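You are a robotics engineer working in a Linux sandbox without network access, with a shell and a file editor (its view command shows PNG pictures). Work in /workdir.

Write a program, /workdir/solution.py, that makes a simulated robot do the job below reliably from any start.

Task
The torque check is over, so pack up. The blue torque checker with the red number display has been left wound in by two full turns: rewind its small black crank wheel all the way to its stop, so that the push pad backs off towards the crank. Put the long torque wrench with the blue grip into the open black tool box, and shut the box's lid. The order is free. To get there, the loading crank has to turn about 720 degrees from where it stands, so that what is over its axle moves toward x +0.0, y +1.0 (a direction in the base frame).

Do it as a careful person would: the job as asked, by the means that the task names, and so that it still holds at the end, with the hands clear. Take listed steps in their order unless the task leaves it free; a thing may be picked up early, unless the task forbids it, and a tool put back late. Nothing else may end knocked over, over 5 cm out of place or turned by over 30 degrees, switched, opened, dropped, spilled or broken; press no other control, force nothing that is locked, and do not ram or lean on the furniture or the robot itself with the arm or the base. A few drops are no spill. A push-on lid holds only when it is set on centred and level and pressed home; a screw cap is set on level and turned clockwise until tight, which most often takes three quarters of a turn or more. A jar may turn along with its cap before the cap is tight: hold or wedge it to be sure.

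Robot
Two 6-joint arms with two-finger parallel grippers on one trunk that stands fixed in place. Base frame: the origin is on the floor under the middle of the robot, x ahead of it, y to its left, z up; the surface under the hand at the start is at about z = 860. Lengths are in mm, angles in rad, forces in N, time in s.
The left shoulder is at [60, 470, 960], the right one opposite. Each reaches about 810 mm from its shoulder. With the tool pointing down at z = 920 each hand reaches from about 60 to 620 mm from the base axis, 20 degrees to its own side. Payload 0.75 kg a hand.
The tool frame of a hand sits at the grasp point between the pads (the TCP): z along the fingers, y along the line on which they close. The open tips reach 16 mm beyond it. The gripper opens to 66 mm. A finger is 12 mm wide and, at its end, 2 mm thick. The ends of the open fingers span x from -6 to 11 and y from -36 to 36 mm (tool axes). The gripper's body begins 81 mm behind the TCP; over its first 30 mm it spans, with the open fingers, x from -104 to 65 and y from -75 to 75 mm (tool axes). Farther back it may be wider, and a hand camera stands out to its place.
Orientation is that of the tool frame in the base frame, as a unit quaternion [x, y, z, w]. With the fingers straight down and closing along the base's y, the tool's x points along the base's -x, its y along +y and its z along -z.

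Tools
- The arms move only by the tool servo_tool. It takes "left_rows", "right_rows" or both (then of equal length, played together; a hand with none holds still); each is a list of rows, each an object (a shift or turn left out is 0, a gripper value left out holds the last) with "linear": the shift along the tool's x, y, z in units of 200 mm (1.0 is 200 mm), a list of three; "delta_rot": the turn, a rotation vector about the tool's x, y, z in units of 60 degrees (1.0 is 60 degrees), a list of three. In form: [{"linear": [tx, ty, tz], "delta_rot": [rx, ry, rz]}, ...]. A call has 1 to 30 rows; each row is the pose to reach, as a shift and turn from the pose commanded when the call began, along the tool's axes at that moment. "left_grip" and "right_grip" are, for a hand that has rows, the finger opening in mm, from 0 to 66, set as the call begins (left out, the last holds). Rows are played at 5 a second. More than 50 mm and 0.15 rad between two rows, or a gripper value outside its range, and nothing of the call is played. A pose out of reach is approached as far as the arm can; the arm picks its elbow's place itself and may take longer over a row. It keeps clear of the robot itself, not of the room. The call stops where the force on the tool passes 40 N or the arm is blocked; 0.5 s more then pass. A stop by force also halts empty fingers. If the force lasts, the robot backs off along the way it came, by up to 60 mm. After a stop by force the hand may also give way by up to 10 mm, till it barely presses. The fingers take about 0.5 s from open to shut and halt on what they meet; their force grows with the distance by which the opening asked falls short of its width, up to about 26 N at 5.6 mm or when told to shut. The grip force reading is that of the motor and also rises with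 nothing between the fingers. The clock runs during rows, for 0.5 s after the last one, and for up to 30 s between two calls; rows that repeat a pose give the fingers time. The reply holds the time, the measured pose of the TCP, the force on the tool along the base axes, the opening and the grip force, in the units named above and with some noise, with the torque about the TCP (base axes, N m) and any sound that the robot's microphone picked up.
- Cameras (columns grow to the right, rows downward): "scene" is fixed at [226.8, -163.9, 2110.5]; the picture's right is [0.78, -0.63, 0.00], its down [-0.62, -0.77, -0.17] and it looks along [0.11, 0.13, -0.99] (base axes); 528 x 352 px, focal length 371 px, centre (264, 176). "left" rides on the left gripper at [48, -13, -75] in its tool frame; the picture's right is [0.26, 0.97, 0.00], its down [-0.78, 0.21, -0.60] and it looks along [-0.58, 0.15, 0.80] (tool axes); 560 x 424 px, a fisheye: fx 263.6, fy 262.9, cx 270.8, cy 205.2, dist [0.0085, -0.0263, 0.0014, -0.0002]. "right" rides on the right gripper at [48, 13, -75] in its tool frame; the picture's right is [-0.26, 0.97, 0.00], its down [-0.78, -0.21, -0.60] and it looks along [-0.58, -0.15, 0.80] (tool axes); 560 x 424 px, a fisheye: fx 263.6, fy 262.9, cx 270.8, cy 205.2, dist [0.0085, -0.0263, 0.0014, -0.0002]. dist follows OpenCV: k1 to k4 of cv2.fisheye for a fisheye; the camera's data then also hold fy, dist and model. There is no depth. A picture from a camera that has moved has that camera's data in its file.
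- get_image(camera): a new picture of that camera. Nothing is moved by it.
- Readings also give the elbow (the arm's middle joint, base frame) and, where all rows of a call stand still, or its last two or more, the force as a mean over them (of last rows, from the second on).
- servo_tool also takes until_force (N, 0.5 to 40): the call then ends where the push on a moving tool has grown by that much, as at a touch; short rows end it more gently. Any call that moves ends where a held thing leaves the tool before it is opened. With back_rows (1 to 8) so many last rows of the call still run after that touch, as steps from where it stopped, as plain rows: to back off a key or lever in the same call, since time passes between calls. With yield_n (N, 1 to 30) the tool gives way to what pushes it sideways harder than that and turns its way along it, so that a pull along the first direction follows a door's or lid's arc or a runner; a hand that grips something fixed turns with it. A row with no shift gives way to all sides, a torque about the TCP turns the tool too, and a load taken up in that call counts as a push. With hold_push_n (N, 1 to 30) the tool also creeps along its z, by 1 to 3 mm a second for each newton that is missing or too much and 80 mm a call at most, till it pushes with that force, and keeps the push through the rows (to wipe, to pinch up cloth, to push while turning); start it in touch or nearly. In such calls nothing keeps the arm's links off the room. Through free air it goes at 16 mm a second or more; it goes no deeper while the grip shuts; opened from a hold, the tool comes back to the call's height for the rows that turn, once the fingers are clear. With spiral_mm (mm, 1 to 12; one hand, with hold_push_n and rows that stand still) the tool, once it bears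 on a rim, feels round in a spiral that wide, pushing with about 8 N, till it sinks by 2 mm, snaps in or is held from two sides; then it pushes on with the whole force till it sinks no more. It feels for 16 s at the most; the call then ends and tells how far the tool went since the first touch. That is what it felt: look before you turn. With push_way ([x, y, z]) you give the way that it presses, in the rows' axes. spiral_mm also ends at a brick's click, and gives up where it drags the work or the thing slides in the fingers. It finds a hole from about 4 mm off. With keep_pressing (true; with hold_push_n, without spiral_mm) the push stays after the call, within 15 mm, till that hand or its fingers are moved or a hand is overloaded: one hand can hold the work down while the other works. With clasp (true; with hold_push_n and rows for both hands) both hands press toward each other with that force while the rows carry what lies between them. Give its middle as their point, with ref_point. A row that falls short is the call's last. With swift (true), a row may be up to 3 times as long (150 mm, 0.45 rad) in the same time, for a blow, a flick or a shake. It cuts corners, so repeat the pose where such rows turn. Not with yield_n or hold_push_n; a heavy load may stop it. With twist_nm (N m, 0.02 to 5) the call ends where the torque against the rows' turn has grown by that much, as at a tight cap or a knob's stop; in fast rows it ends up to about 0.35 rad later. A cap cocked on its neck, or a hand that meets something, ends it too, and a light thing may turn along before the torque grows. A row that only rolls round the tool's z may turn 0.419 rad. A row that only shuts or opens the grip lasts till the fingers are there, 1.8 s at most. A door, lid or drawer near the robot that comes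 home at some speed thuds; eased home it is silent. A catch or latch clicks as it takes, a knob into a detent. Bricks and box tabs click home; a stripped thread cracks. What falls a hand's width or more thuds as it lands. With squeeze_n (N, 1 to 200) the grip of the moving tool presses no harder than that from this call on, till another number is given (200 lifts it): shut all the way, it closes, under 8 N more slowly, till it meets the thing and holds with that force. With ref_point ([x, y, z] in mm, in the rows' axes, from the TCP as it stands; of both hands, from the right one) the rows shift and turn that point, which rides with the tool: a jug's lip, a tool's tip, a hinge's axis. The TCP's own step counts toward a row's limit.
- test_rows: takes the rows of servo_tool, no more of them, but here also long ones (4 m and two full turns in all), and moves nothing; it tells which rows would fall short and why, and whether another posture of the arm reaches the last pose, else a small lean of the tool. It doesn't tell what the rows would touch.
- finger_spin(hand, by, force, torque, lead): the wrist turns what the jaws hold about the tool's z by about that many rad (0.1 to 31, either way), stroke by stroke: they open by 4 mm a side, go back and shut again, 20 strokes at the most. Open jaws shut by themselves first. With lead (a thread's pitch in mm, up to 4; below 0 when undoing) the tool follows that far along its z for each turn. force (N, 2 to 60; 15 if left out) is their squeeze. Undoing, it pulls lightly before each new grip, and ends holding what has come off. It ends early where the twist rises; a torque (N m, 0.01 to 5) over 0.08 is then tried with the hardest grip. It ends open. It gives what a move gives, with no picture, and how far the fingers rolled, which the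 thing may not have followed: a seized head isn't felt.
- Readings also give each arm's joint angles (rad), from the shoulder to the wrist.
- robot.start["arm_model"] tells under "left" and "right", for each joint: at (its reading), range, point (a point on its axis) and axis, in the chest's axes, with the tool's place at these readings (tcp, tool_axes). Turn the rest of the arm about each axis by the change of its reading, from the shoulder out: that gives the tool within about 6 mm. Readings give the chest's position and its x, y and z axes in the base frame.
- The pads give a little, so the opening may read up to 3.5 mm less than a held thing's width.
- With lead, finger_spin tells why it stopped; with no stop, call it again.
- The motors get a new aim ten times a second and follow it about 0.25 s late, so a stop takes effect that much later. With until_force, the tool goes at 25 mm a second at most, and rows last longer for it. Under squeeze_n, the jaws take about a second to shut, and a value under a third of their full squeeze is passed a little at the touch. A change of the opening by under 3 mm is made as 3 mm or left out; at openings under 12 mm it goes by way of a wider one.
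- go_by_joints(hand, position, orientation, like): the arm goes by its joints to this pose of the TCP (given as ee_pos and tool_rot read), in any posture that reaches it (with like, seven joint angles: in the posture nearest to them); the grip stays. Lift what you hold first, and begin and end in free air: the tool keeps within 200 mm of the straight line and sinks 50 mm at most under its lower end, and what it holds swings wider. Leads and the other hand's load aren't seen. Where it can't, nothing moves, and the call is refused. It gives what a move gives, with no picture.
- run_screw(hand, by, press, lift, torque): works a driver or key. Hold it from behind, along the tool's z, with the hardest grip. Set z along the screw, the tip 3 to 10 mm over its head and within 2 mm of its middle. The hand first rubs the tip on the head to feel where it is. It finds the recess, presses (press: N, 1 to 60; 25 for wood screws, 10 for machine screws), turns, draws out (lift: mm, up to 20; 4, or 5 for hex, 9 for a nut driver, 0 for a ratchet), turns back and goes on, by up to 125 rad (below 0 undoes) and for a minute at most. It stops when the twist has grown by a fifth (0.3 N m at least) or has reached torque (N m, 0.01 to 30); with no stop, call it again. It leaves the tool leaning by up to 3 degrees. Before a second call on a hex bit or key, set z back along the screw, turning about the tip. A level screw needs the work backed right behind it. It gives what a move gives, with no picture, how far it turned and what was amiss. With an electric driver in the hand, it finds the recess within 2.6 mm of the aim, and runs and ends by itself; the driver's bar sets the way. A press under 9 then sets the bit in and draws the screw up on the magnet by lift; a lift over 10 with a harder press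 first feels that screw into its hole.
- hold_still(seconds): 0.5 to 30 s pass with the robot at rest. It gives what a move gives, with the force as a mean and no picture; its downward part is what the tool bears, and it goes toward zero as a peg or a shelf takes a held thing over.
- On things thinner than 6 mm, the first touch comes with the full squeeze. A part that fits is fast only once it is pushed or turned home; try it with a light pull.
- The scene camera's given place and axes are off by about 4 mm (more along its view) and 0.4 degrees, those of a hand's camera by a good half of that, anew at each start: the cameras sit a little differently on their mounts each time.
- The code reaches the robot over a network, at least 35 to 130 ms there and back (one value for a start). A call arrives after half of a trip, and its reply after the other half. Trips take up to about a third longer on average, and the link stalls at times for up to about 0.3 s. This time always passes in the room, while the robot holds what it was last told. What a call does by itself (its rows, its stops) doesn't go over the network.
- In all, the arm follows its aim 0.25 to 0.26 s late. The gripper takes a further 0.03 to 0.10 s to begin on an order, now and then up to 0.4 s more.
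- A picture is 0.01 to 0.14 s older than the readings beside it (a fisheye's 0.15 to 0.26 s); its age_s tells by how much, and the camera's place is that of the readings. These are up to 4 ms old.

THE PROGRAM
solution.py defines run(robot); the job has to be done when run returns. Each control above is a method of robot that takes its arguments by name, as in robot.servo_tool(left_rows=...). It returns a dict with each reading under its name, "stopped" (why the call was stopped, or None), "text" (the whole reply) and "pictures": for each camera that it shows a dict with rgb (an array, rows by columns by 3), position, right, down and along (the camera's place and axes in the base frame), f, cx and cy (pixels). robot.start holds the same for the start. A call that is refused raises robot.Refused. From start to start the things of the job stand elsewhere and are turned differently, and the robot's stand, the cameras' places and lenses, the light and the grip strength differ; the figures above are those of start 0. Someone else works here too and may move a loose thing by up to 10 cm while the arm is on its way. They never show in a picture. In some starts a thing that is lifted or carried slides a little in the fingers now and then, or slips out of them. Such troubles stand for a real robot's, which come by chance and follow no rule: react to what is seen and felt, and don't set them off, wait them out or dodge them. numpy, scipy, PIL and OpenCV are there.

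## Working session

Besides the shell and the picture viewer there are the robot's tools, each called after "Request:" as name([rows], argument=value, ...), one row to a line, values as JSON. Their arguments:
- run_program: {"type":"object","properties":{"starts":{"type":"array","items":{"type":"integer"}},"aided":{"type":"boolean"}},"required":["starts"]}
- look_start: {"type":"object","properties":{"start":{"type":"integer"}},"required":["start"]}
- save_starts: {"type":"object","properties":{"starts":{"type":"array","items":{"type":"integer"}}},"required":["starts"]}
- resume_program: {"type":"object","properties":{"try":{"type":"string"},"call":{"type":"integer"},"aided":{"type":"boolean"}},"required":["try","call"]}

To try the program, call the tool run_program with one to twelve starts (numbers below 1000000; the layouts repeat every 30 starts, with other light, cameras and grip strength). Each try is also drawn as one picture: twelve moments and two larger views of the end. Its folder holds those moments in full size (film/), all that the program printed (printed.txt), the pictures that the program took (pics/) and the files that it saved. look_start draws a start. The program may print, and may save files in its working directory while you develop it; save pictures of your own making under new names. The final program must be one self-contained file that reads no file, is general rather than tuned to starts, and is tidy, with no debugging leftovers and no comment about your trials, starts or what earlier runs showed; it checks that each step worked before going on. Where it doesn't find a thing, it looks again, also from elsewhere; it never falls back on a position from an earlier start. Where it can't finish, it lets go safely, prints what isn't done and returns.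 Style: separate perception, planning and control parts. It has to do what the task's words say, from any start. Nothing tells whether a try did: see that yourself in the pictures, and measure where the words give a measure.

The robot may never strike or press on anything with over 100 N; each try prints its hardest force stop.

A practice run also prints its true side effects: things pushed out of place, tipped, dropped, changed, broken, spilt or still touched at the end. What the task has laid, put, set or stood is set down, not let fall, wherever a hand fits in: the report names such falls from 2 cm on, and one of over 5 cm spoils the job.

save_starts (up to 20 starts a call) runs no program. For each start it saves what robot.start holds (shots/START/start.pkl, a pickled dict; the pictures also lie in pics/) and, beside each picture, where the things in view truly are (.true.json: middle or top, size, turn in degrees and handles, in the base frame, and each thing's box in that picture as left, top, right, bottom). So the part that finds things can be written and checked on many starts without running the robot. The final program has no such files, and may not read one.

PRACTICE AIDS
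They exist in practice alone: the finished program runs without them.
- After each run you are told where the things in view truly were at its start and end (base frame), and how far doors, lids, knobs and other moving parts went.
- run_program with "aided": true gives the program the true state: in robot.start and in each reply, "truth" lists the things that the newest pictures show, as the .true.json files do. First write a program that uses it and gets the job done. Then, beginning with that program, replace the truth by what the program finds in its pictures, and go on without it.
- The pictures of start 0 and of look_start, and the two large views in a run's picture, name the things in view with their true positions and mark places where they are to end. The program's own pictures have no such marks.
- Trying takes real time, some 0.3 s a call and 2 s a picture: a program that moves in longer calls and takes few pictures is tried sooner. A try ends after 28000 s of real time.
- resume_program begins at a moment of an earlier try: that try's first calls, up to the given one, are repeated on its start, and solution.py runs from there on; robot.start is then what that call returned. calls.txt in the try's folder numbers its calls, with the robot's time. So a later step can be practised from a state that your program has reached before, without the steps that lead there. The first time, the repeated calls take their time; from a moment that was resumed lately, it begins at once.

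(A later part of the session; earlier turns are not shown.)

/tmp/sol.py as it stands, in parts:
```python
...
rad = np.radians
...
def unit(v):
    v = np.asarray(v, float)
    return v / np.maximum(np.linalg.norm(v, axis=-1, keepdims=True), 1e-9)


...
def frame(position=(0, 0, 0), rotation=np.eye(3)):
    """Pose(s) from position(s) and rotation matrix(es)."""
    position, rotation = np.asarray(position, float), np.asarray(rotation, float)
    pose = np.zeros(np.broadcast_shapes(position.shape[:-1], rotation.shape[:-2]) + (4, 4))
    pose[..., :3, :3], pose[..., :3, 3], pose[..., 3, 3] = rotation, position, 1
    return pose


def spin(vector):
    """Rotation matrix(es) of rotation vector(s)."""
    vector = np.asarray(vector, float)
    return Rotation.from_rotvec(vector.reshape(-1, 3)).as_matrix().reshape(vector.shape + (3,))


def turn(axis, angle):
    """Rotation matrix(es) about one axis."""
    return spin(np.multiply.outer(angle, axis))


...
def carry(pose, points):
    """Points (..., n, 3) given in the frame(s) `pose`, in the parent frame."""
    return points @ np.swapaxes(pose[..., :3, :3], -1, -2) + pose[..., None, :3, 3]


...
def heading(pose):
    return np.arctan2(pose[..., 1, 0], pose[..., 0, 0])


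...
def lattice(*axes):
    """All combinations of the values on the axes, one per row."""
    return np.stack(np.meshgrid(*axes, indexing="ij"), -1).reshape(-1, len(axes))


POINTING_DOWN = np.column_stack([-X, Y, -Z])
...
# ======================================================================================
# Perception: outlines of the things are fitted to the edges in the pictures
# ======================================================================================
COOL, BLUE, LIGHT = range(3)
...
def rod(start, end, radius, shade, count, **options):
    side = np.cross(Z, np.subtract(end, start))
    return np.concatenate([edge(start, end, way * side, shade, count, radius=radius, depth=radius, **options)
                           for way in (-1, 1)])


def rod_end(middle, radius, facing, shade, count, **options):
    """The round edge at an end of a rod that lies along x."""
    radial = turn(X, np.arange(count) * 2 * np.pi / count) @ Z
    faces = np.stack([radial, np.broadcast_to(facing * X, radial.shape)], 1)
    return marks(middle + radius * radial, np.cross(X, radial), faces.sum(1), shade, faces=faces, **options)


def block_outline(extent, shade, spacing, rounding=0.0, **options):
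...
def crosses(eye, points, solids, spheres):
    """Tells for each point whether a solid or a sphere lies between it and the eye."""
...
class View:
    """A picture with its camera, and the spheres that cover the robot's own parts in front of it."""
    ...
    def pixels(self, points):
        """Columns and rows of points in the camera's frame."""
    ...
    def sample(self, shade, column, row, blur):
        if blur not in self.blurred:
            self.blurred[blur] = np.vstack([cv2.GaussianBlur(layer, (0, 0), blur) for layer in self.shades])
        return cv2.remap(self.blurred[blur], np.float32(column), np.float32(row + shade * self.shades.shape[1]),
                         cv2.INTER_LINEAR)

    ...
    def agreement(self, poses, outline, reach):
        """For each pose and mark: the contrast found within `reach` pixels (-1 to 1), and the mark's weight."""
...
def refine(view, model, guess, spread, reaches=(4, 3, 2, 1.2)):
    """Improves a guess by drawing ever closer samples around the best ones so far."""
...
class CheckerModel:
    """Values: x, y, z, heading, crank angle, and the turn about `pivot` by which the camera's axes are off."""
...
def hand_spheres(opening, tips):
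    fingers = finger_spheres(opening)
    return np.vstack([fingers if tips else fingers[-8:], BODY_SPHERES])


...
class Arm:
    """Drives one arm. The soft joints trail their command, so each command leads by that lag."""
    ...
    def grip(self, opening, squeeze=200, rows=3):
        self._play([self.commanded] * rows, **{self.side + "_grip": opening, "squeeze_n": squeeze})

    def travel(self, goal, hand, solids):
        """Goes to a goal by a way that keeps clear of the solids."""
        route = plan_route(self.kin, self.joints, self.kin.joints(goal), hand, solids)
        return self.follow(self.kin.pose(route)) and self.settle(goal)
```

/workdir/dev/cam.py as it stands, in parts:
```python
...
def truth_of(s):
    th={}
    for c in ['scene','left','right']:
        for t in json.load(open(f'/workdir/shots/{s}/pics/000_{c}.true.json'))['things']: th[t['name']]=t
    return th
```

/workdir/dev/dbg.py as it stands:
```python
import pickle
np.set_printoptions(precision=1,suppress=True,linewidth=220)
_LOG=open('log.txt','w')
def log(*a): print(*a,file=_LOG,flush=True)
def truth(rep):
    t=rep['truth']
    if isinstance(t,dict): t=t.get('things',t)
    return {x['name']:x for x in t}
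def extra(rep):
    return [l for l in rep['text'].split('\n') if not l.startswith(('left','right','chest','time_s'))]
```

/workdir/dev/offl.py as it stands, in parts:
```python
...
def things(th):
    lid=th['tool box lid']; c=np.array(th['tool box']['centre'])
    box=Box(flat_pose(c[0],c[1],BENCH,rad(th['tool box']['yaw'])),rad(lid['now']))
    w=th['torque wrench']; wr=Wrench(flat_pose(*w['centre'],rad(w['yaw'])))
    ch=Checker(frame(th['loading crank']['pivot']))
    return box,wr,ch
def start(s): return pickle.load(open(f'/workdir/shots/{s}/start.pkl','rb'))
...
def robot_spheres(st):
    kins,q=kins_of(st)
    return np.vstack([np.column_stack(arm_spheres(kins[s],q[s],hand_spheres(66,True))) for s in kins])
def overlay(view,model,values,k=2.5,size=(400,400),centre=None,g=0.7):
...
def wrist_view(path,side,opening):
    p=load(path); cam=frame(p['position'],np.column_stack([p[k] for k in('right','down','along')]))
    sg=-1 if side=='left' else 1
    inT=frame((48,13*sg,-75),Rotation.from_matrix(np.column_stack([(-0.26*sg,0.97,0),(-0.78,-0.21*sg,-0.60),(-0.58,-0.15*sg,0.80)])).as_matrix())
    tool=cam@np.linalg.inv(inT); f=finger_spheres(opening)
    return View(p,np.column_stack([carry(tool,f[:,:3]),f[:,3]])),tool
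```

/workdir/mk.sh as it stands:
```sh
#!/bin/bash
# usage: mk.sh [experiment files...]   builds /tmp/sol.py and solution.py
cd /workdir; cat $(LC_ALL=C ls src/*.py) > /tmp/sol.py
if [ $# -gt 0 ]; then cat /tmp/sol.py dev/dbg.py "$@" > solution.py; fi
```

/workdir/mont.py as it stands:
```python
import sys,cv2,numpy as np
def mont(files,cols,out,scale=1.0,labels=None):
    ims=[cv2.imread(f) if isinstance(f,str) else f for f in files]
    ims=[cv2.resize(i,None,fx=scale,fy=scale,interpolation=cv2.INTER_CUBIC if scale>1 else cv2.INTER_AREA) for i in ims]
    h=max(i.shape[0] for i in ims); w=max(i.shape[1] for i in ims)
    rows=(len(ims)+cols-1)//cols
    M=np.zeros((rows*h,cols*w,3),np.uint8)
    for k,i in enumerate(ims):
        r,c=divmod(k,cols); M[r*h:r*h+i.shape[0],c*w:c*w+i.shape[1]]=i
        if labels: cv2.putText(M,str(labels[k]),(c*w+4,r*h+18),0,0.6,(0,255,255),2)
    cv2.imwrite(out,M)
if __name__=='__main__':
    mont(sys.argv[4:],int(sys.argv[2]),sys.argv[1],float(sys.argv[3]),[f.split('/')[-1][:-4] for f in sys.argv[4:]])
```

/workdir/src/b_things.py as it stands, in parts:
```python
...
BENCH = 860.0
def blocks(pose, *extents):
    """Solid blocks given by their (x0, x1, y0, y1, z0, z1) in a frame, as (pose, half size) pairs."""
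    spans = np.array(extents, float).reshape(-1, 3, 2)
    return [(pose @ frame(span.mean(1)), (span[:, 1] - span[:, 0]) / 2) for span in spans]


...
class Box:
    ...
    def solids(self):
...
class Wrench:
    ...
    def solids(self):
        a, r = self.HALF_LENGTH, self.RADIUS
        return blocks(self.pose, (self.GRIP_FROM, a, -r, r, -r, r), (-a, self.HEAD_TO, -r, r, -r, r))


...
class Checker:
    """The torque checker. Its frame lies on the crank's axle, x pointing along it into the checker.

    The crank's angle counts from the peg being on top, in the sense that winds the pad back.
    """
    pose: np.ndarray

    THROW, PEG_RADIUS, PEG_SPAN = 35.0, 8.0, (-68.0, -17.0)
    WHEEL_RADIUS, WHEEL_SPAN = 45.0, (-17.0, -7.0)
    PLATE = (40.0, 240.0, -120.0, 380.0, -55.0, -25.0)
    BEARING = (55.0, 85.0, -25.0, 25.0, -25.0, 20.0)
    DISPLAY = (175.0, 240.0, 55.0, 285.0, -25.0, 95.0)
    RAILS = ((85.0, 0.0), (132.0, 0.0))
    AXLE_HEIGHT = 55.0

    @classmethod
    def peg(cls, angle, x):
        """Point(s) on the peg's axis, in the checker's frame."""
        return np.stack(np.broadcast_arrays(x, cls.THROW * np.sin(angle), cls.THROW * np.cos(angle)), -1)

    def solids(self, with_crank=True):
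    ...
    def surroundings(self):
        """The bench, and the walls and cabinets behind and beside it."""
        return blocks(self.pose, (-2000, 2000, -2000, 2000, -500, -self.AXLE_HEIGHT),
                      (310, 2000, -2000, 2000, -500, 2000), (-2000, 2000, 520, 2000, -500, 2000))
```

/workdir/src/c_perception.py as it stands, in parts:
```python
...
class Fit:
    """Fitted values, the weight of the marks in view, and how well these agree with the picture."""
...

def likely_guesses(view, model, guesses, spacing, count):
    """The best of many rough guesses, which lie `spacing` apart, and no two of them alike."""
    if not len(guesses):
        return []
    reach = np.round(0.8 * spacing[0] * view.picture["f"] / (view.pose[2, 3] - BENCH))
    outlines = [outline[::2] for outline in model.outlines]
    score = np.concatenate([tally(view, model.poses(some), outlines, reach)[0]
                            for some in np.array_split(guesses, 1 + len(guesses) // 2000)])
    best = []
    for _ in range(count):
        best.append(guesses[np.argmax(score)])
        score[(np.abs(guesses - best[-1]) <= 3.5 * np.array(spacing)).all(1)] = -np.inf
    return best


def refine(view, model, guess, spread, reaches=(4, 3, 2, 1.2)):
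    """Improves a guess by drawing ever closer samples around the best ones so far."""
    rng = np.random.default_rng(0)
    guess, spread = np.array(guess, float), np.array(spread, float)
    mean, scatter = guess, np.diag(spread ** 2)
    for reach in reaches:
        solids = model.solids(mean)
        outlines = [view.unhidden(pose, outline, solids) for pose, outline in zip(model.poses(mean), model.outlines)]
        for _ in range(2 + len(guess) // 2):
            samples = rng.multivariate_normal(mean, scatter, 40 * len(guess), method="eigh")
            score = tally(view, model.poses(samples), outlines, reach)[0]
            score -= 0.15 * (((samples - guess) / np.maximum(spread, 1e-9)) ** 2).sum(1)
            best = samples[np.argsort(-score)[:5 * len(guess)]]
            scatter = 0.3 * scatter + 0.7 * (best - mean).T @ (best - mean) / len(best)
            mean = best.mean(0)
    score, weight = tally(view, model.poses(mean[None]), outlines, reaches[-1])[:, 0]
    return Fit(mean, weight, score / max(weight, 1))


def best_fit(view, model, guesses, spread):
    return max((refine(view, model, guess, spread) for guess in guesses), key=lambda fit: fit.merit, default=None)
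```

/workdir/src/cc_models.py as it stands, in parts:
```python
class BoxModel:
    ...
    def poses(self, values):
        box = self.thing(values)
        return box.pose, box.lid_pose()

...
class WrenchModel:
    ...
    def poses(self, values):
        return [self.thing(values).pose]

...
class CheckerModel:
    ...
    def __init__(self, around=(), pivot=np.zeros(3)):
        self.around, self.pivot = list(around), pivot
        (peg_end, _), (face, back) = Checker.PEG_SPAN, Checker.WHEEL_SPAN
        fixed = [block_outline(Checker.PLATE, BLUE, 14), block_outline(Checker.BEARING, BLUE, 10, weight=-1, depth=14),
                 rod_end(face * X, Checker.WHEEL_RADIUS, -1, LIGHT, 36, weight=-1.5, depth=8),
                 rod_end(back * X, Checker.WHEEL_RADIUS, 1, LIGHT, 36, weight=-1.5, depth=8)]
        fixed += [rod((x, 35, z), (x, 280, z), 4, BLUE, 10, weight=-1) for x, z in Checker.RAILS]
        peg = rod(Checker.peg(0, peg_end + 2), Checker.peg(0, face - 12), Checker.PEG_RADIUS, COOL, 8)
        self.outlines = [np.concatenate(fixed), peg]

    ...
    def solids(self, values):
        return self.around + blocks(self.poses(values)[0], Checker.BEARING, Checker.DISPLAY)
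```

View /workdir/v/m0.png

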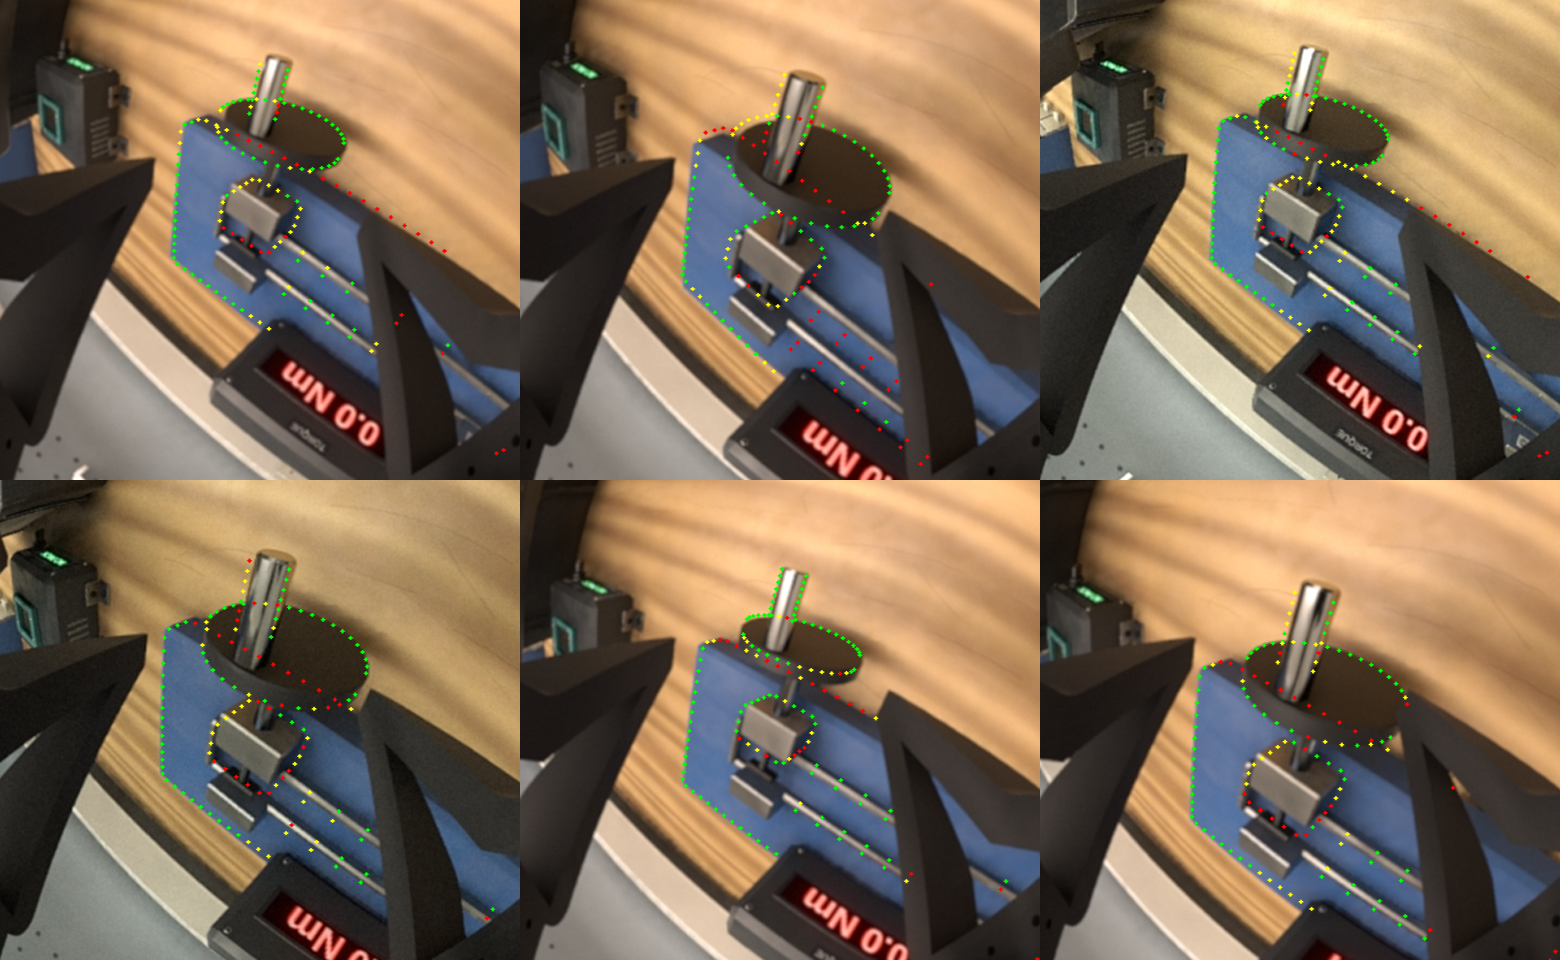

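```bash
cd /workdir && cat > dev/x_views.py <<'E'
def run(robot):
    L=Arm(robot,'left'); th=truth(robot.start)
    piv=np.array(th['loading crank']['pivot']); ch=Checker(frame(piv)); sol=ch.solids()+ch.surroundings()
    for off,lean,pitch in [((-43,50,110),35,10),((-43,35,85),35,10),((-43,0,100),0,10),((-90,0,70),0,35),((-100,40,30),20,45),((-20,0,130),10,-5),((-60,90,50),55,15),((-40,120,110),10,25),((20,60,130),25,0)]:
        L.travel(frame(piv+off,turn(X,-rad(lean))@turn(Y,-rad(pitch))@POINTING_DOWN),hand_spheres(66,True),sol)
        L.grip(66,200,2); robot.get_image(camera='left')
E
./mk.sh dev/x_views.py
```

```text
(no output)
```

Request:
run_program(starts=[7,10], aided=true)

```text
start 7: the program ran to its end; ended at 55 s after 46 calls; force stops 0; side effects: none; picture: runs/008_start7/film.png
truly, at the start (base frame, mm): loading crank middle [508.0, 420.0, 919.0], turned to 720.0 degrees (shut 0.0, open 1080.0); torque wrench middle [465.0, -382.0, 873.0], turned 166.0 degrees; tool box middle [395.0, -60.0, 921.0], turned -97.0 degrees; tool box lid middle [568.0, -81.0, 1077.0], turned to 105.0 degrees (shut 0.0, open 105.0); tool battery middle [550.0, -490.0, 892.0], turned -90.0 degrees; torque checker push pad middle [624.0, 420.0, 919.0], slid to -0.0 (shut 0.0, open 26.0); red rag middle [453.0, -701.0, 861.0], its own corners [[324.0, -638.0, 861.0], [386.0, -825.0, 862.0], [575.0, -763.0, 861.0], [513.0, -576.0, 861.0]], 100% lying open
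truly, at the end (base frame, mm): loading crank middle [508.0, 420.0, 919.0], turned to 720.0 degrees (shut 0.0, open 1080.0); torque wrench middle [465.0, -382.0, 873.0], turned 166.0 degrees; tool box middle [395.0, -60.0, 921.0], turned -97.0 degrees; tool box lid middle [568.0, -81.0, 1077.0], turned to 105.0 degrees (shut 0.0, open 105.0); torque checker push pad middle [624.0, 420.0, 919.0], slid to -0.0 (shut 0.0, open 26.0); tool battery middle [550.0, -490.0, 892.0], turned -90.0 degrees; red rag middle [453.0, -701.0, 861.0], its own corners [[324.0, -638.0, 861.0], [386.0, -825.0, 862.0], [575.0, -763.0, 861.0], [513.0, -576.0, 861.0]], 100% lying open
truly, parts that move: loading crank turns from 0 (shut) to 1080 (open) degrees: 720 at the start, 720 to 720 on the way, 720 at the end; tool box lid turns from 0 (shut) to 105 (open) degrees: 105 at the start, 105 to 105 on the way, 105 at the end; torque checker push pad slides from 0 (shut) to 26 (open) mm: -0 at the start, -0 to -0 on the way, -0 at the end; battery charger power switch turns from 0 (shut) to 90 (open) degrees: 0 at the start, 0 to 0 on the way, 0 at the end

start 10: the program ran to its end; ended at 60 s after 45 calls; force stops 0; side effects: none; picture: runs/008_start10/film.png
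truly, at the start (base frame, mm): loading crank middle [558.0, 370.0, 919.0], turned to 720.0 degrees (shut 0.0, open 1080.0); torque wrench middle [546.0, -415.0, 873.0], turned -175.0 degrees; tool box middle [470.0, -84.0, 921.0], turned 79.0 degrees; tool box lid middle [299.0, -50.0, 1077.0], turned to 105.0 degrees (shut 0.0, open 105.0); tool battery middle [600.0, -493.0, 892.0], turned -90.0 degrees
truly, at the end (base frame, mm): loading crank middle [558.0, 370.0, 919.0], turned to 720.0 degrees (shut 0.0, open 1080.0); torque wrench middle [546.0, -415.0, 873.0], turned -175.0 degrees; tool box middle [470.0, -84.0, 921.0], turned 79.0 degrees; tool box lid middle [299.0, -50.0, 1077.0], turned to 105.0 degrees (shut 0.0, open 105.0); torque checker push pad middle [674.0, 370.0, 919.0], slid to -0.0 (shut 0.0, open 26.0); tool battery middle [600.0, -493.0, 892.0], turned -90.0 degrees
truly, parts that move: loading crank turns from 0 (shut) to 1080 (open) degrees: 720 at the start, 720 to 720 on the way, 720 at the end; tool box lid turns from 0 (shut) to 105 (open) degrees: 105 at the start, 105 to 105 on the way, 105 at the end; torque checker push pad slides from 0 (shut) to 26 (open) mm: -0 at the start, -0 to -0 on the way, -0 at the end
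```

```bash
cd /workdir && python3 - <<'E'
import glob
from mont import mont
f=sorted(glob.glob('runs/008_start10/pics/*left.png'))[1:]
mont(f,3,'v/m0.png',0.95,[x[-12:-9] for x in f])
E
```

```text
(no output)
```

View /workdir/v/m0.png

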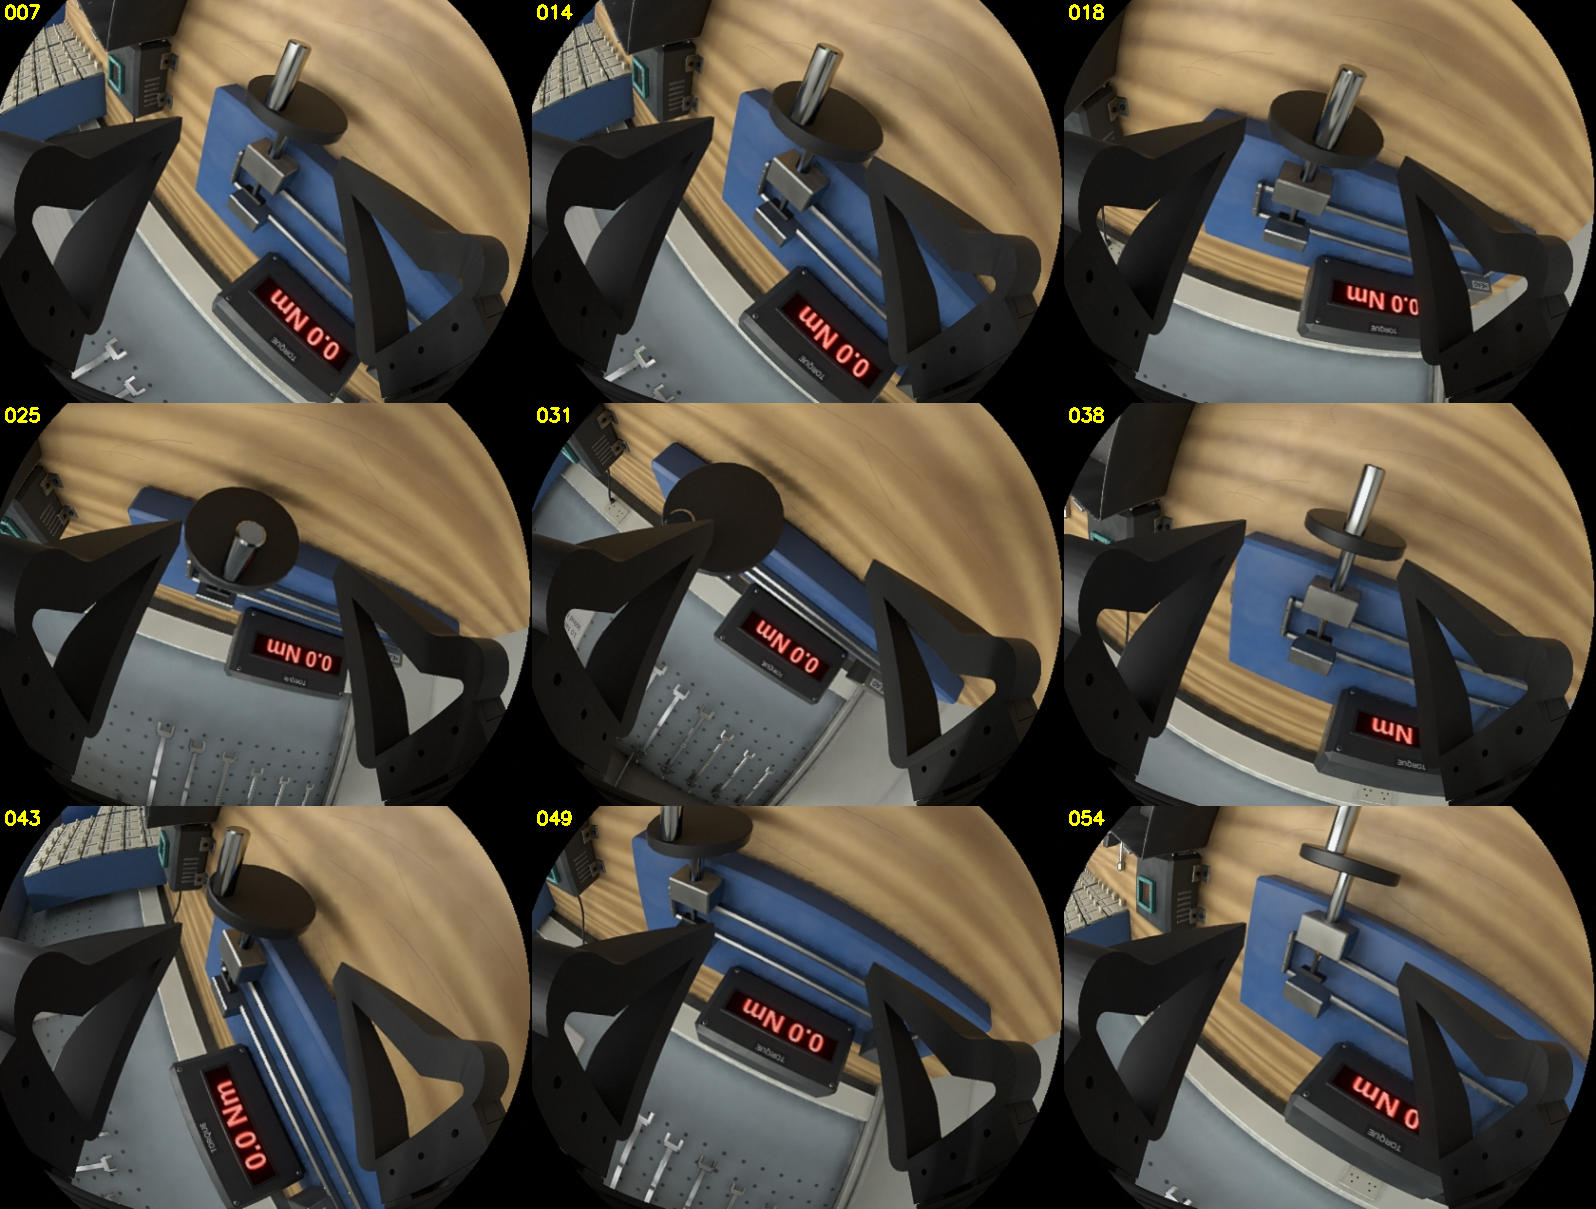

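```bash
cd /workdir/dev && cat > t_cal2.py <<'E'
from offl import *
import glob
from scipy.optimize import least_squares
D=dict(px0=42,px1=240,py0=-120,py1=380,pz0=-50,pz1=-25,bx0=57,bx1=85,by=22,bz1=18,wr=45,wf=-17,wb=-7,r1x=85,r2x=132,rz=0,rr=4,pr=7.5,pend=-68,sr=6)
keys=list(D)
def outl(d):
    fixed=[block_outline((d['px0'],d['px1'],d['py0'],d['py1'],d['pz0'],d['pz1']),BLUE,1e9),block_outline((d['bx0'],d['bx1'],-d['by'],d['by'],d['pz1'],d['bz1']),BLUE,1e9,weight=-1,depth=14)]
    out=[]
    for o,L,sp in ((fixed[0],(d['px1']-d['px0'],d['py1']-d['py0'],d['pz1']-d['pz0']),(14,34,2)),(fixed[1],(d['bx1']-d['bx0'],2*d['by'],d['bz1']-d['pz1']),(3,4,4))):
        for m in o:
            ax=int(np.argmax(np.abs(m['along']))); n=sp[ax]; mm=np.repeat(m[None],n); mm['at'][:,ax]+=((np.arange(n)+.5)/n-.5)*L[ax]; out.append(mm)
    out+=[rod_end(d['wf']*X,d['wr'],-1,LIGHT,48,weight=-1.5,depth=8),rod_end(d['wb']*X,d['wr'],1,LIGHT,48,weight=-1.5,depth=8)]
    out+=[rod((d[k],40,d['rz']),(d[k],280,d['rz']),d['rr'],BLUE,12,weight=-1) for k in('r1x','r2x')]
    out+=[rod((d['pend']+4,0,35),(-29,0,35),d['pr'],COOL,8)]
    return np.concatenate(out)
V=[]
for pat,piv in [('008_start10/pics/0*',(570,370)),('008_start7/pics/0*',(520,420)),('006_start0/pics/00[24]',(470,370)),('006_start1/pics/00[25]',(520,420))]:
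    for path in sorted(glob.glob(f'/workdir/runs/{pat}_left.png')):
        if '000_' in path: continue
        v,tool=wrist_view(path,'left',66); V.append((v,tool[:3,3],np.array([*piv,915.]),'w'))
for s in (2,3,4,7,9,10,11,12,17,18,19):
    st=start(s); V.append((View(st['pictures']['scene'],robot_spheres(st)),things(truth_of(s))[2].pose[:3,3],things(truth_of(s))[2].pose[:3,3],'s'))
def pose(i,p): 
    v,pv,piv,k=V[i]; return frame(pv,spin(p[3:]))@frame(piv+p[:3]-pv)
P=np.zeros((len(V),6))
for i,(v,pv,piv,k) in enumerate(V):
    m=CheckerModel(pivot=pv)
    f=refine(v,m,[*piv,0,0,0,0,0],(1,1,1,0,0,0.05,0.05,0.05) if k=='w' else (6,6,0,0,0,0,0,0.005),(16,11,7,4) if k=='w' else (3,2,1.2)); P[i,:3]=f.values[:3]-piv; P[i,3:]=f.values[5:]
def geo(i,p,o):
    v=V[i][0]; T=np.linalg.inv(v.pose)@pose(i,p); q=carry(T,o['at'].astype(float)); R=T[:3,:3]
    n=unit(np.cross(o['along']@R.T,q)); n*=np.where((n*(o['out']@R.T)).sum(1)<0,-1,1)[:,None]
    q=q+n*o['radius'][:,None]; u=np.stack(v.pixels(q),-1); u2=np.stack(v.pixels(q+n),-1); ut=unit(np.stack(v.pixels(q+o['along']@R.T),-1)-u)
    nn=np.stack([-ut[:,1],ut[:,0]],-1); nn*=np.sign((nn*(u2-u)).sum(1))[:,None]
    return u,nn
d=np.array([D[k] for k in keys],float)
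for R in (8,6,4,3,2.5):
    o=outl(dict(zip(keys,d))); obs=[]
    for i,(v,pv,piv,k) in enumerate(V):
        T=pose(i,P[i]); sol=blocks(T,(57,85,-22,22,-25,18),Checker.DISPLAY,(-17,-7,-40,40,-22,22),(-17,-7,-22,22,-40,40),(-17,-7,-32,32,-32,32),(-68,-17,-8,8,27,43))
        eye=v.pose[:3,3]; pts=carry(T,o['at']); pts=pts+unit(eye-pts)*(14+1.5*o['radius'][:,None])
        ok=~crosses(eye,pts,sol,v.robot_spheres)&(v.agreement(T[None],o,1.5)[1][0]>0)
        u,nn=geo(i,P[i],o); r=R if k=='w' else min(R,2.5); off=np.arange(-r,r+.01,0.25)
        S=lambda e: v.sample(o['shade'][:,None],u[:,:1]+nn[:,:1]*e,u[:,1:]+nn[:,1:]*e,0.6)
        c=(S(off-0.8)-S(off+0.8))*np.sign(o['weight'])[:,None]; j=c.argmax(1); ok&=(c.max(1)>0.5)&(j>0)&(j<len(off)-1)
        obs.append((np.where(ok)[0],(u+nn*off[j][:,None])[ok],nn[ok]))
    def res_i(i,p,o):
        idx,t,nn=obs[i]; u,_=geo(i,p,o[idx]); w=V[i][3]=='w'
        return np.r_[((u-t)*nn).sum(1),p[:3]/((1.2,1.2,1.2) if w else (5,5,2)),p[3:]/(0.08 if w else 0.004)]
    for it in range(4):
        o=outl(dict(zip(keys,d))); os_=[outl(dict(zip(keys,d+0.05*e))) for e in np.eye(len(d))]
        n=len(d)+P.size; H=np.eye(n)*1e-6; H[:len(d),:len(d)]+=np.eye(len(d))*0.05; g=np.zeros(n); tot=[]
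        for i in range(len(V)):
            r=res_i(i,P[i],o); w=1/(1+(r/0.8)**2); w[-6:]=1; tot+=list(r[:-6])
            J=np.zeros((len(r),n)); J[:,:len(d)]=np.array([(res_i(i,P[i],x)-r)/0.05 for x in os_]).T
            for a,h in enumerate([.05]*3+[3e-4]*3): J[:,len(d)+6*i+a]=(res_i(i,P[i]+h*np.eye(6)[a],o)-r)/h
            H+=J.T@(J*w[:,None]); g+=J.T@(w*r)
        st=-np.linalg.solve(H,g); d+=st[:len(d)]; P+=st[len(d):].reshape(-1,6)
    print(R,len(tot),np.median(np.abs(tot)).round(2),{k:round(x,1) for k,x in zip(keys,d.tolist())},flush=True)
print(np.c_[P[:,:3],np.degrees(P[:,3:])].round(1))
E
timeout 550 python3 t_cal2.py
```

```text
8 4382 0.51 {'px0': 43.1, 'px1': 232.7, 'py0': -113.9, 'py1': 371.7, 'pz0': -46.6, 'pz1': -18.0, 'bx0': 50.5, 'bx1': 85.5, 'by': 22.8, 'bz1': 17.6, 'wr': 43.5, 'wf': -15.4, 'wb': -4.9, 'r1x': 82.4, 'r2x': 127.5, 'rz': 2.0, 'rr': 4.6, 'pr': 6.4, 'pend': -72.4, 'sr': 6.0}
6 4117 0.45 {'px0': 44.2, 'px1': 232.9, 'py0': -114.2, 'py1': 371.1, 'pz0': -46.1, 'pz1': -17.0, 'bx0': 49.1, 'bx1': 87.3, 'by': 23.2, 'bz1': 17.8, 'wr': 43.1, 'wf': -15.5, 'wb': -4.2, 'r1x': 83.5, 'r2x': 128.9, 'rz': 0.1, 'rr': 4.6, 'pr': 6.3, 'pend': -75.3, 'sr': 6.0}
4 3934 0.36 {'px0': 44.2, 'px1': 232.5, 'py0': -114.1, 'py1': 371.1, 'pz0': -46.1, 'pz1': -16.6, 'bx0': 48.7, 'bx1': 87.6, 'by': 23.8, 'bz1': 17.0, 'wr': 43.1, 'wf': -15.5, 'wb': -4.4, 'r1x': 83.8, 'r2x': 129.3, 'rz': -1.6, 'rr': 4.5, 'pr': 6.2, 'pend': -77.6, 'sr': 6.0}
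3 3797 0.31 {'px0': 44.1, 'px1': 232.3, 'py0': -114.2, 'py1': 371.0, 'pz0': -46.0, 'pz1': -16.4, 'bx0': 48.6, 'bx1': 87.8, 'by': 24.0, 'bz1': 16.7, 'wr': 43.1, 'wf': -15.5, 'wb': -4.5, 'r1x': 83.9, 'r2x': 129.4, 'rz': -2.5, 'rr': 4.5, 'pr': 6.2, 'pend': -77.4, 'sr': 6.0}
2.5 3735 0.28 {'px0': 43.9, 'px1': 232.4, 'py0': -114.5, 'py1': 370.9, 'pz0': -44.3, 'pz1': -16.1, 'bx0': 48.8, 'bx1': 88.0, 'by': 24.2, 'bz1': 16.6, 'wr': 43.1, 'wf': -15.4, 'wb': -4.3, 'r1x': 84.1, 'r2x': 129.8, 'rz': -2.9, 'rr': 4.5, 'pr': 6.2, 'pend': -77.1, 'sr': 6.0}
[[ -2.3  -1.4  -0.1   7.2   3.6  -6.2]
 [  0.1  -1.9   1.8   8.8   3.   -7.7]
 [ -1.6   0.9   0.5   5.    0.   -2.8]
 [ -1.1  -1.7   1.3   2.6   0.2  -4.9]
 [  2.3  -2.9   0.9   3.4   5.1 -12.9]
 [ -1.6   0.4  -1.4   4.7   0.6  -1.4]
 [ -1.8   1.   -1.4   7.8   3.  -12.4]
 [ -0.4  -1.4   1.6   6.9  -2.7   0.8]
 [ -0.9  -0.9  -2.3   5.7   1.9  -1.6]
 [  2.6  -2.7   3.   -6.7  -0.8   1. ]
 [  4.9  -3.1   1.5  -6.2  -0.9   0.5]
 [ -2.1  -0.1   0.5  -3.    3.9  -0.1]
 [ -3.2   5.1  -1.4  -3.    4.9   4.9]
 [  0.9  -1.3   0.6  -8.2  -0.9   3.8]
 [  1.1   1.7   5.1  -5.8   3.1  -0.5]
 [  0.2  -0.3   0.5  -5.5 -12.4   2.3]
 [ -0.9  -0.8  -1.5  -5.8  -2.8  -1. ]
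 [  2.7  -2.2   1.2  -6.3   0.2  -1.2]
 [  3.5  -0.5  -2.8  -0.8   1.5   1.8]
 [  0.2  -2.9  -2.1   1.2   1.4  -0. ]
 [ -0.1  -0.7   2.6  -1.4   1.7   2.5]
 [ -1.7  -1.7   3.2  -0.9   1.6   2. ]
 [  0.7  -0.8   2.5   0.1  -0.   -0. ]
 [  6.9   6.2   0.8   0.   -0.1  -0.1]
 [ -2.   -3.9   0.1  -0.    0.1  -0.2]
 [-11.3   4.6  -0.4   0.    0.1   0.1]
 [ -2.3   4.2   1.5   0.1   0.    0.1]
 [ -7.2  -0.7  -0.5  -0.2   0.    0.3]
 [-10.3  -5.8  -2.5  -0.3   0.1   0.1]
 [  5.7  -1.7  -0.2   0.   -0.    0.1]
 [  4.2  -0.3  -1.   -0.1  -0.   -0.1]
 [ -3.7  -4.    0.4   0.1   0.1  -0. ]
 [  7.4  -0.2   0.3   0.   -0.1  -0.1]]
```

```bash
cd /workdir && python3 - <<'E'
s=open('src/b_things.py').read()
s=s.replace("WHEEL_RADIUS, WHEEL_SPAN = 45.0, (-17.0, -7.0)","WHEEL_RADIUS, WHEEL_SPAN = 43.0, (-15.5, -4.5)")
s=s.replace("35.0, 8.0, (-68.0, -17.0)","35.0, 6.5, (-68.0, -15.5)")
s=s.replace("PLATE = (40.0, 240.0, -120.0, 380.0, -55.0, -25.0)","PLATE = (44.0, 232.0, -114.0, 371.0, -45.0, -16.0)")
s=s.replace("BEARING = (55.0, 85.0, -25.0, 25.0, -25.0, 20.0)","BEARING = (49.0, 88.0, -24.0, 24.0, -16.0, 17.0)")
s=s.replace("RAILS = ((85.0, 0.0), (132.0, 0.0))","RAILS = ((84.0, -2.5), (130.0, -2.5))")
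open('src/b_things.py','w').write(s)
s=open('src/c_perception.py').read()
s=s.replace('''def likely_guesses(view, model, guesses, spacing, count):
    """The best of many rough guesses, which lie `spacing` apart, and no two of them alike."""
    if not len(guesses):
        return []
    reach = np.round(0.8 * spacing[0] * view.picture["f"] / (view.pose[2, 3] - BENCH))
''','''def likely_guesses(view, model, guesses, spacing, reach, count):
    """The best of many rough guesses, which lie `spacing` apart, and no two of them alike."""
    if not len(guesses):
        return []
''').replace("3.5 * np.array(spacing)","2.5 * np.array(spacing)")
s=s.replace('''def best_fit(view, model, guesses, spread):
    return max((refine(view, model, guess, spread) for guess in guesses), key=lambda fit: fit.merit, default=None)''','''def best_fit(view, model, guesses, spread, reaches):
    fits = [refine(view, model, guess, spread, reaches) for guess in guesses]
    return max(fits, key=lambda fit: fit.merit, default=Fit(None, 0.0, 0.0))''').replace("reaches=(4, 3, 2, 1.2)","reaches")
open('src/c_perception.py','w').write(s)
s=open('src/cc_models.py').read()
s=s.replace("rod((x, 35, z), (x, 280, z), 4, BLUE","rod((x, 40, z), (x, 280, z), 4.5, BLUE")
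s=s.replace('''        return self.around + blocks(self.poses(values)[0], Checker.BEARING, Checker.DISPLAY)''','''        wheel = [(*Checker.WHEEL_SPAN, -y, y, -z, z) for y, z in ((38, 18), (30, 30), (18, 38))]
        return self.around + blocks(self.poses(values)[0], Checker.BEARING, Checker.DISPLAY, *wheel)''')
s+='''

SCENE_REACHES, HAND_REACHES = (4, 3, 2, 1.2), (14, 9, 6, 4, 2.5, 1.5)


def sight_crank(view, tool, checker, angle, around):
    """Fits the checker in a hand's picture. The hand's place is read well, but not how it is turned."""
    model = CheckerModel(around, tool[:3, 3])
    errors = rad(np.arange(-15, 16, 3))
    guesses = lattice(*checker.pose[:3, 3:], [heading(checker.pose)], [angle], errors, errors, errors)
    guesses = likely_guesses(view, model, guesses, (1, 1, 1, 1, 1, *[rad(3)] * 3), 14, 2)
    return best_fit(view, model, guesses, (7, 7, 5, 0, 0.1, 0.04, 0.04, 0.04), HAND_REACHES)
'''
open('src/cc_models.py','w').write(s)
E
./mk.sh; cd dev; cat > t_chk.py <<'E'
from offl import *
import glob
ims=[]; rng=np.random.default_rng(1)
for pat,piv in [('008_start10/pics/0*',(570,370)),('008_start7/pics/0*',(520,420)),('006_start0/pics/00[24]',(470,370)),('006_start1/pics/00[25]',(520,420))]:
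    for i,path in enumerate([p for p in sorted(glob.glob(f'/workdir/runs/{pat}_left.png')) if '000_' not in p]):
        if i in (3,4,7,8): continue
        v,tool=wrist_view(path,'left',66); t=time.time(); out=[]
        for k in range(3):
            f=sight_crank(v,tool,Checker(frame(np.array([*piv,915])+rng.normal(0,1,3)*(8,8,2))),0,[]); out.append('%s a%.0f q%.2f'%((f.values[:3]-[*piv,915]).round(1),np.degrees(f.values[4]),f.quality))
        print(path[14:-9],*out,np.degrees(f.values[5:]).round(),'w %.0f t %.1f'%(f.weight,(time.time()-t)/3))
        if i in(0,1,6) and len(ims)<6: ims.append(overlay(v,CheckerModel(pivot=tool[:3,3]),f.values,1.3,(520,480),(270,190),1))
mont(ims,3,'/workdir/v/m0.png')
E
python3 t_chk.py
```

```text
008_start10/pics/007 [ -8.2  -2.4 -11.4] a-2 q0.52 [ -7.2  -3.2 -12.7] a0 q0.51 [ -7.4  -3.4 -12.7] a-1 q0.52 [ 5.  1. -4.] w 154 t 1.4
008_start10/pics/014 [ -9.3  -2.5 -10.5] a-0 q0.53 [ -8.5  -2.9 -10.7] a-0 q0.53 [ -8.7  -1.9 -10.7] a-1 q0.53 [ 4.  2. -4.] w 153 t 1.4
008_start10/pics/018 [ -5.7   0.2 -18.4] a3 q0.46 [ -5.8   7.4 -18.2] a-5 q0.47 [ -7.3 -14.2   5.3] a9 q0.36 [14. -2. -3.] w 147 t 1.2
008_start10/pics/038 [-1.5  2.6 -2.4] a-1 q0.60 [-1.4  1.4 -2.9] a-1 q0.60 [-1.2  3.1 -1.9] a-2 q0.60 [ 4.  1. -2.] w 156 t 1.3
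008_start10/pics/043 [-18.1 -10.7  -7.9] a-9 q0.40 [-15.6 -11.5  -6.8] a-5 q0.40 [-17.6 -11.   -5.7] a-2 q0.40 [ 8. -0. -5.] w 163 t 1.5
008_start7/pics/007 [ 3.7 -3.1 -4.4] a-8 q0.46 [ 3.5 -2.9 -4.6] a-9 q0.46 [ 3.3 -2.9 -5. ] a-10 q0.47 [-6. -2. -1.] w 153 t 1.3
008_start7/pics/014 [ 6.3  2.  11.9] a-1 q0.51 [ 4.1 -3.7  0. ] a-4 q0.40 [ 6.3  2.5 11.5] a-1 q0.51 [-8.  1. -0.] w 149 t 1.3
008_start7/pics/021 [ -4.9   3.2 -16.2] a1 q0.44 [ -4.5   4.7 -16.1] a-2 q0.45 [ -4.4  10.2 -17. ] a-7 q0.45 [-5.  1. -3.] w 168 t 1.4
008_start7/pics/039 [2.5 7.3 5.4] a-5 q0.53 [2.2 3.7 5.1] a-2 q0.52 [2.  3.2 4.2] a-1 q0.53 [-6.  3. -1.] w 158 t 1.3
008_start7/pics/044 [10.8  5.8 16.1] a-6 q0.47 [10.9  6.4 16.1] a-6 q0.47 [10.8  6.2 16.2] a-6 q0.47 [-7. -1.  1.] w 144 t 1.5
006_start0/pics/002 [ -2.3 -11.  -21.5] a-7 q0.47 [ -2.   -9.9 -21.9] a-8 q0.47 [ -2.  -10.  -21.7] a-8 q0.47 [ 0. -2.  1.] w 163 t 1.4
006_start0/pics/004 [ 1.2 -2.  -5. ] a-1 q0.49 [ 1.1 -2.5 -4.8] a-1 q0.48 [ 1.3 -1.6 -6.1] a-2 q0.48 [-0.  1. -0.] w 157 t 1.5
006_start1/pics/002 [6.5 1.4 3.5] a-2 q0.45 [0.6 1.1 4.9] a-1 q0.48 [-0.2 -4.8 -3. ] a-1 q0.44 [-1.  1.  2.] w 159 t 1.3
006_start1/pics/005 [-1.7 -0.1  2.8] a-3 q0.49 [-0.3  0.2  3.2] a-2 q0.47 [0.4 0.8 1.5] a-3 q0.45 [-2.  2.  1.] w 155 t 1.3
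```

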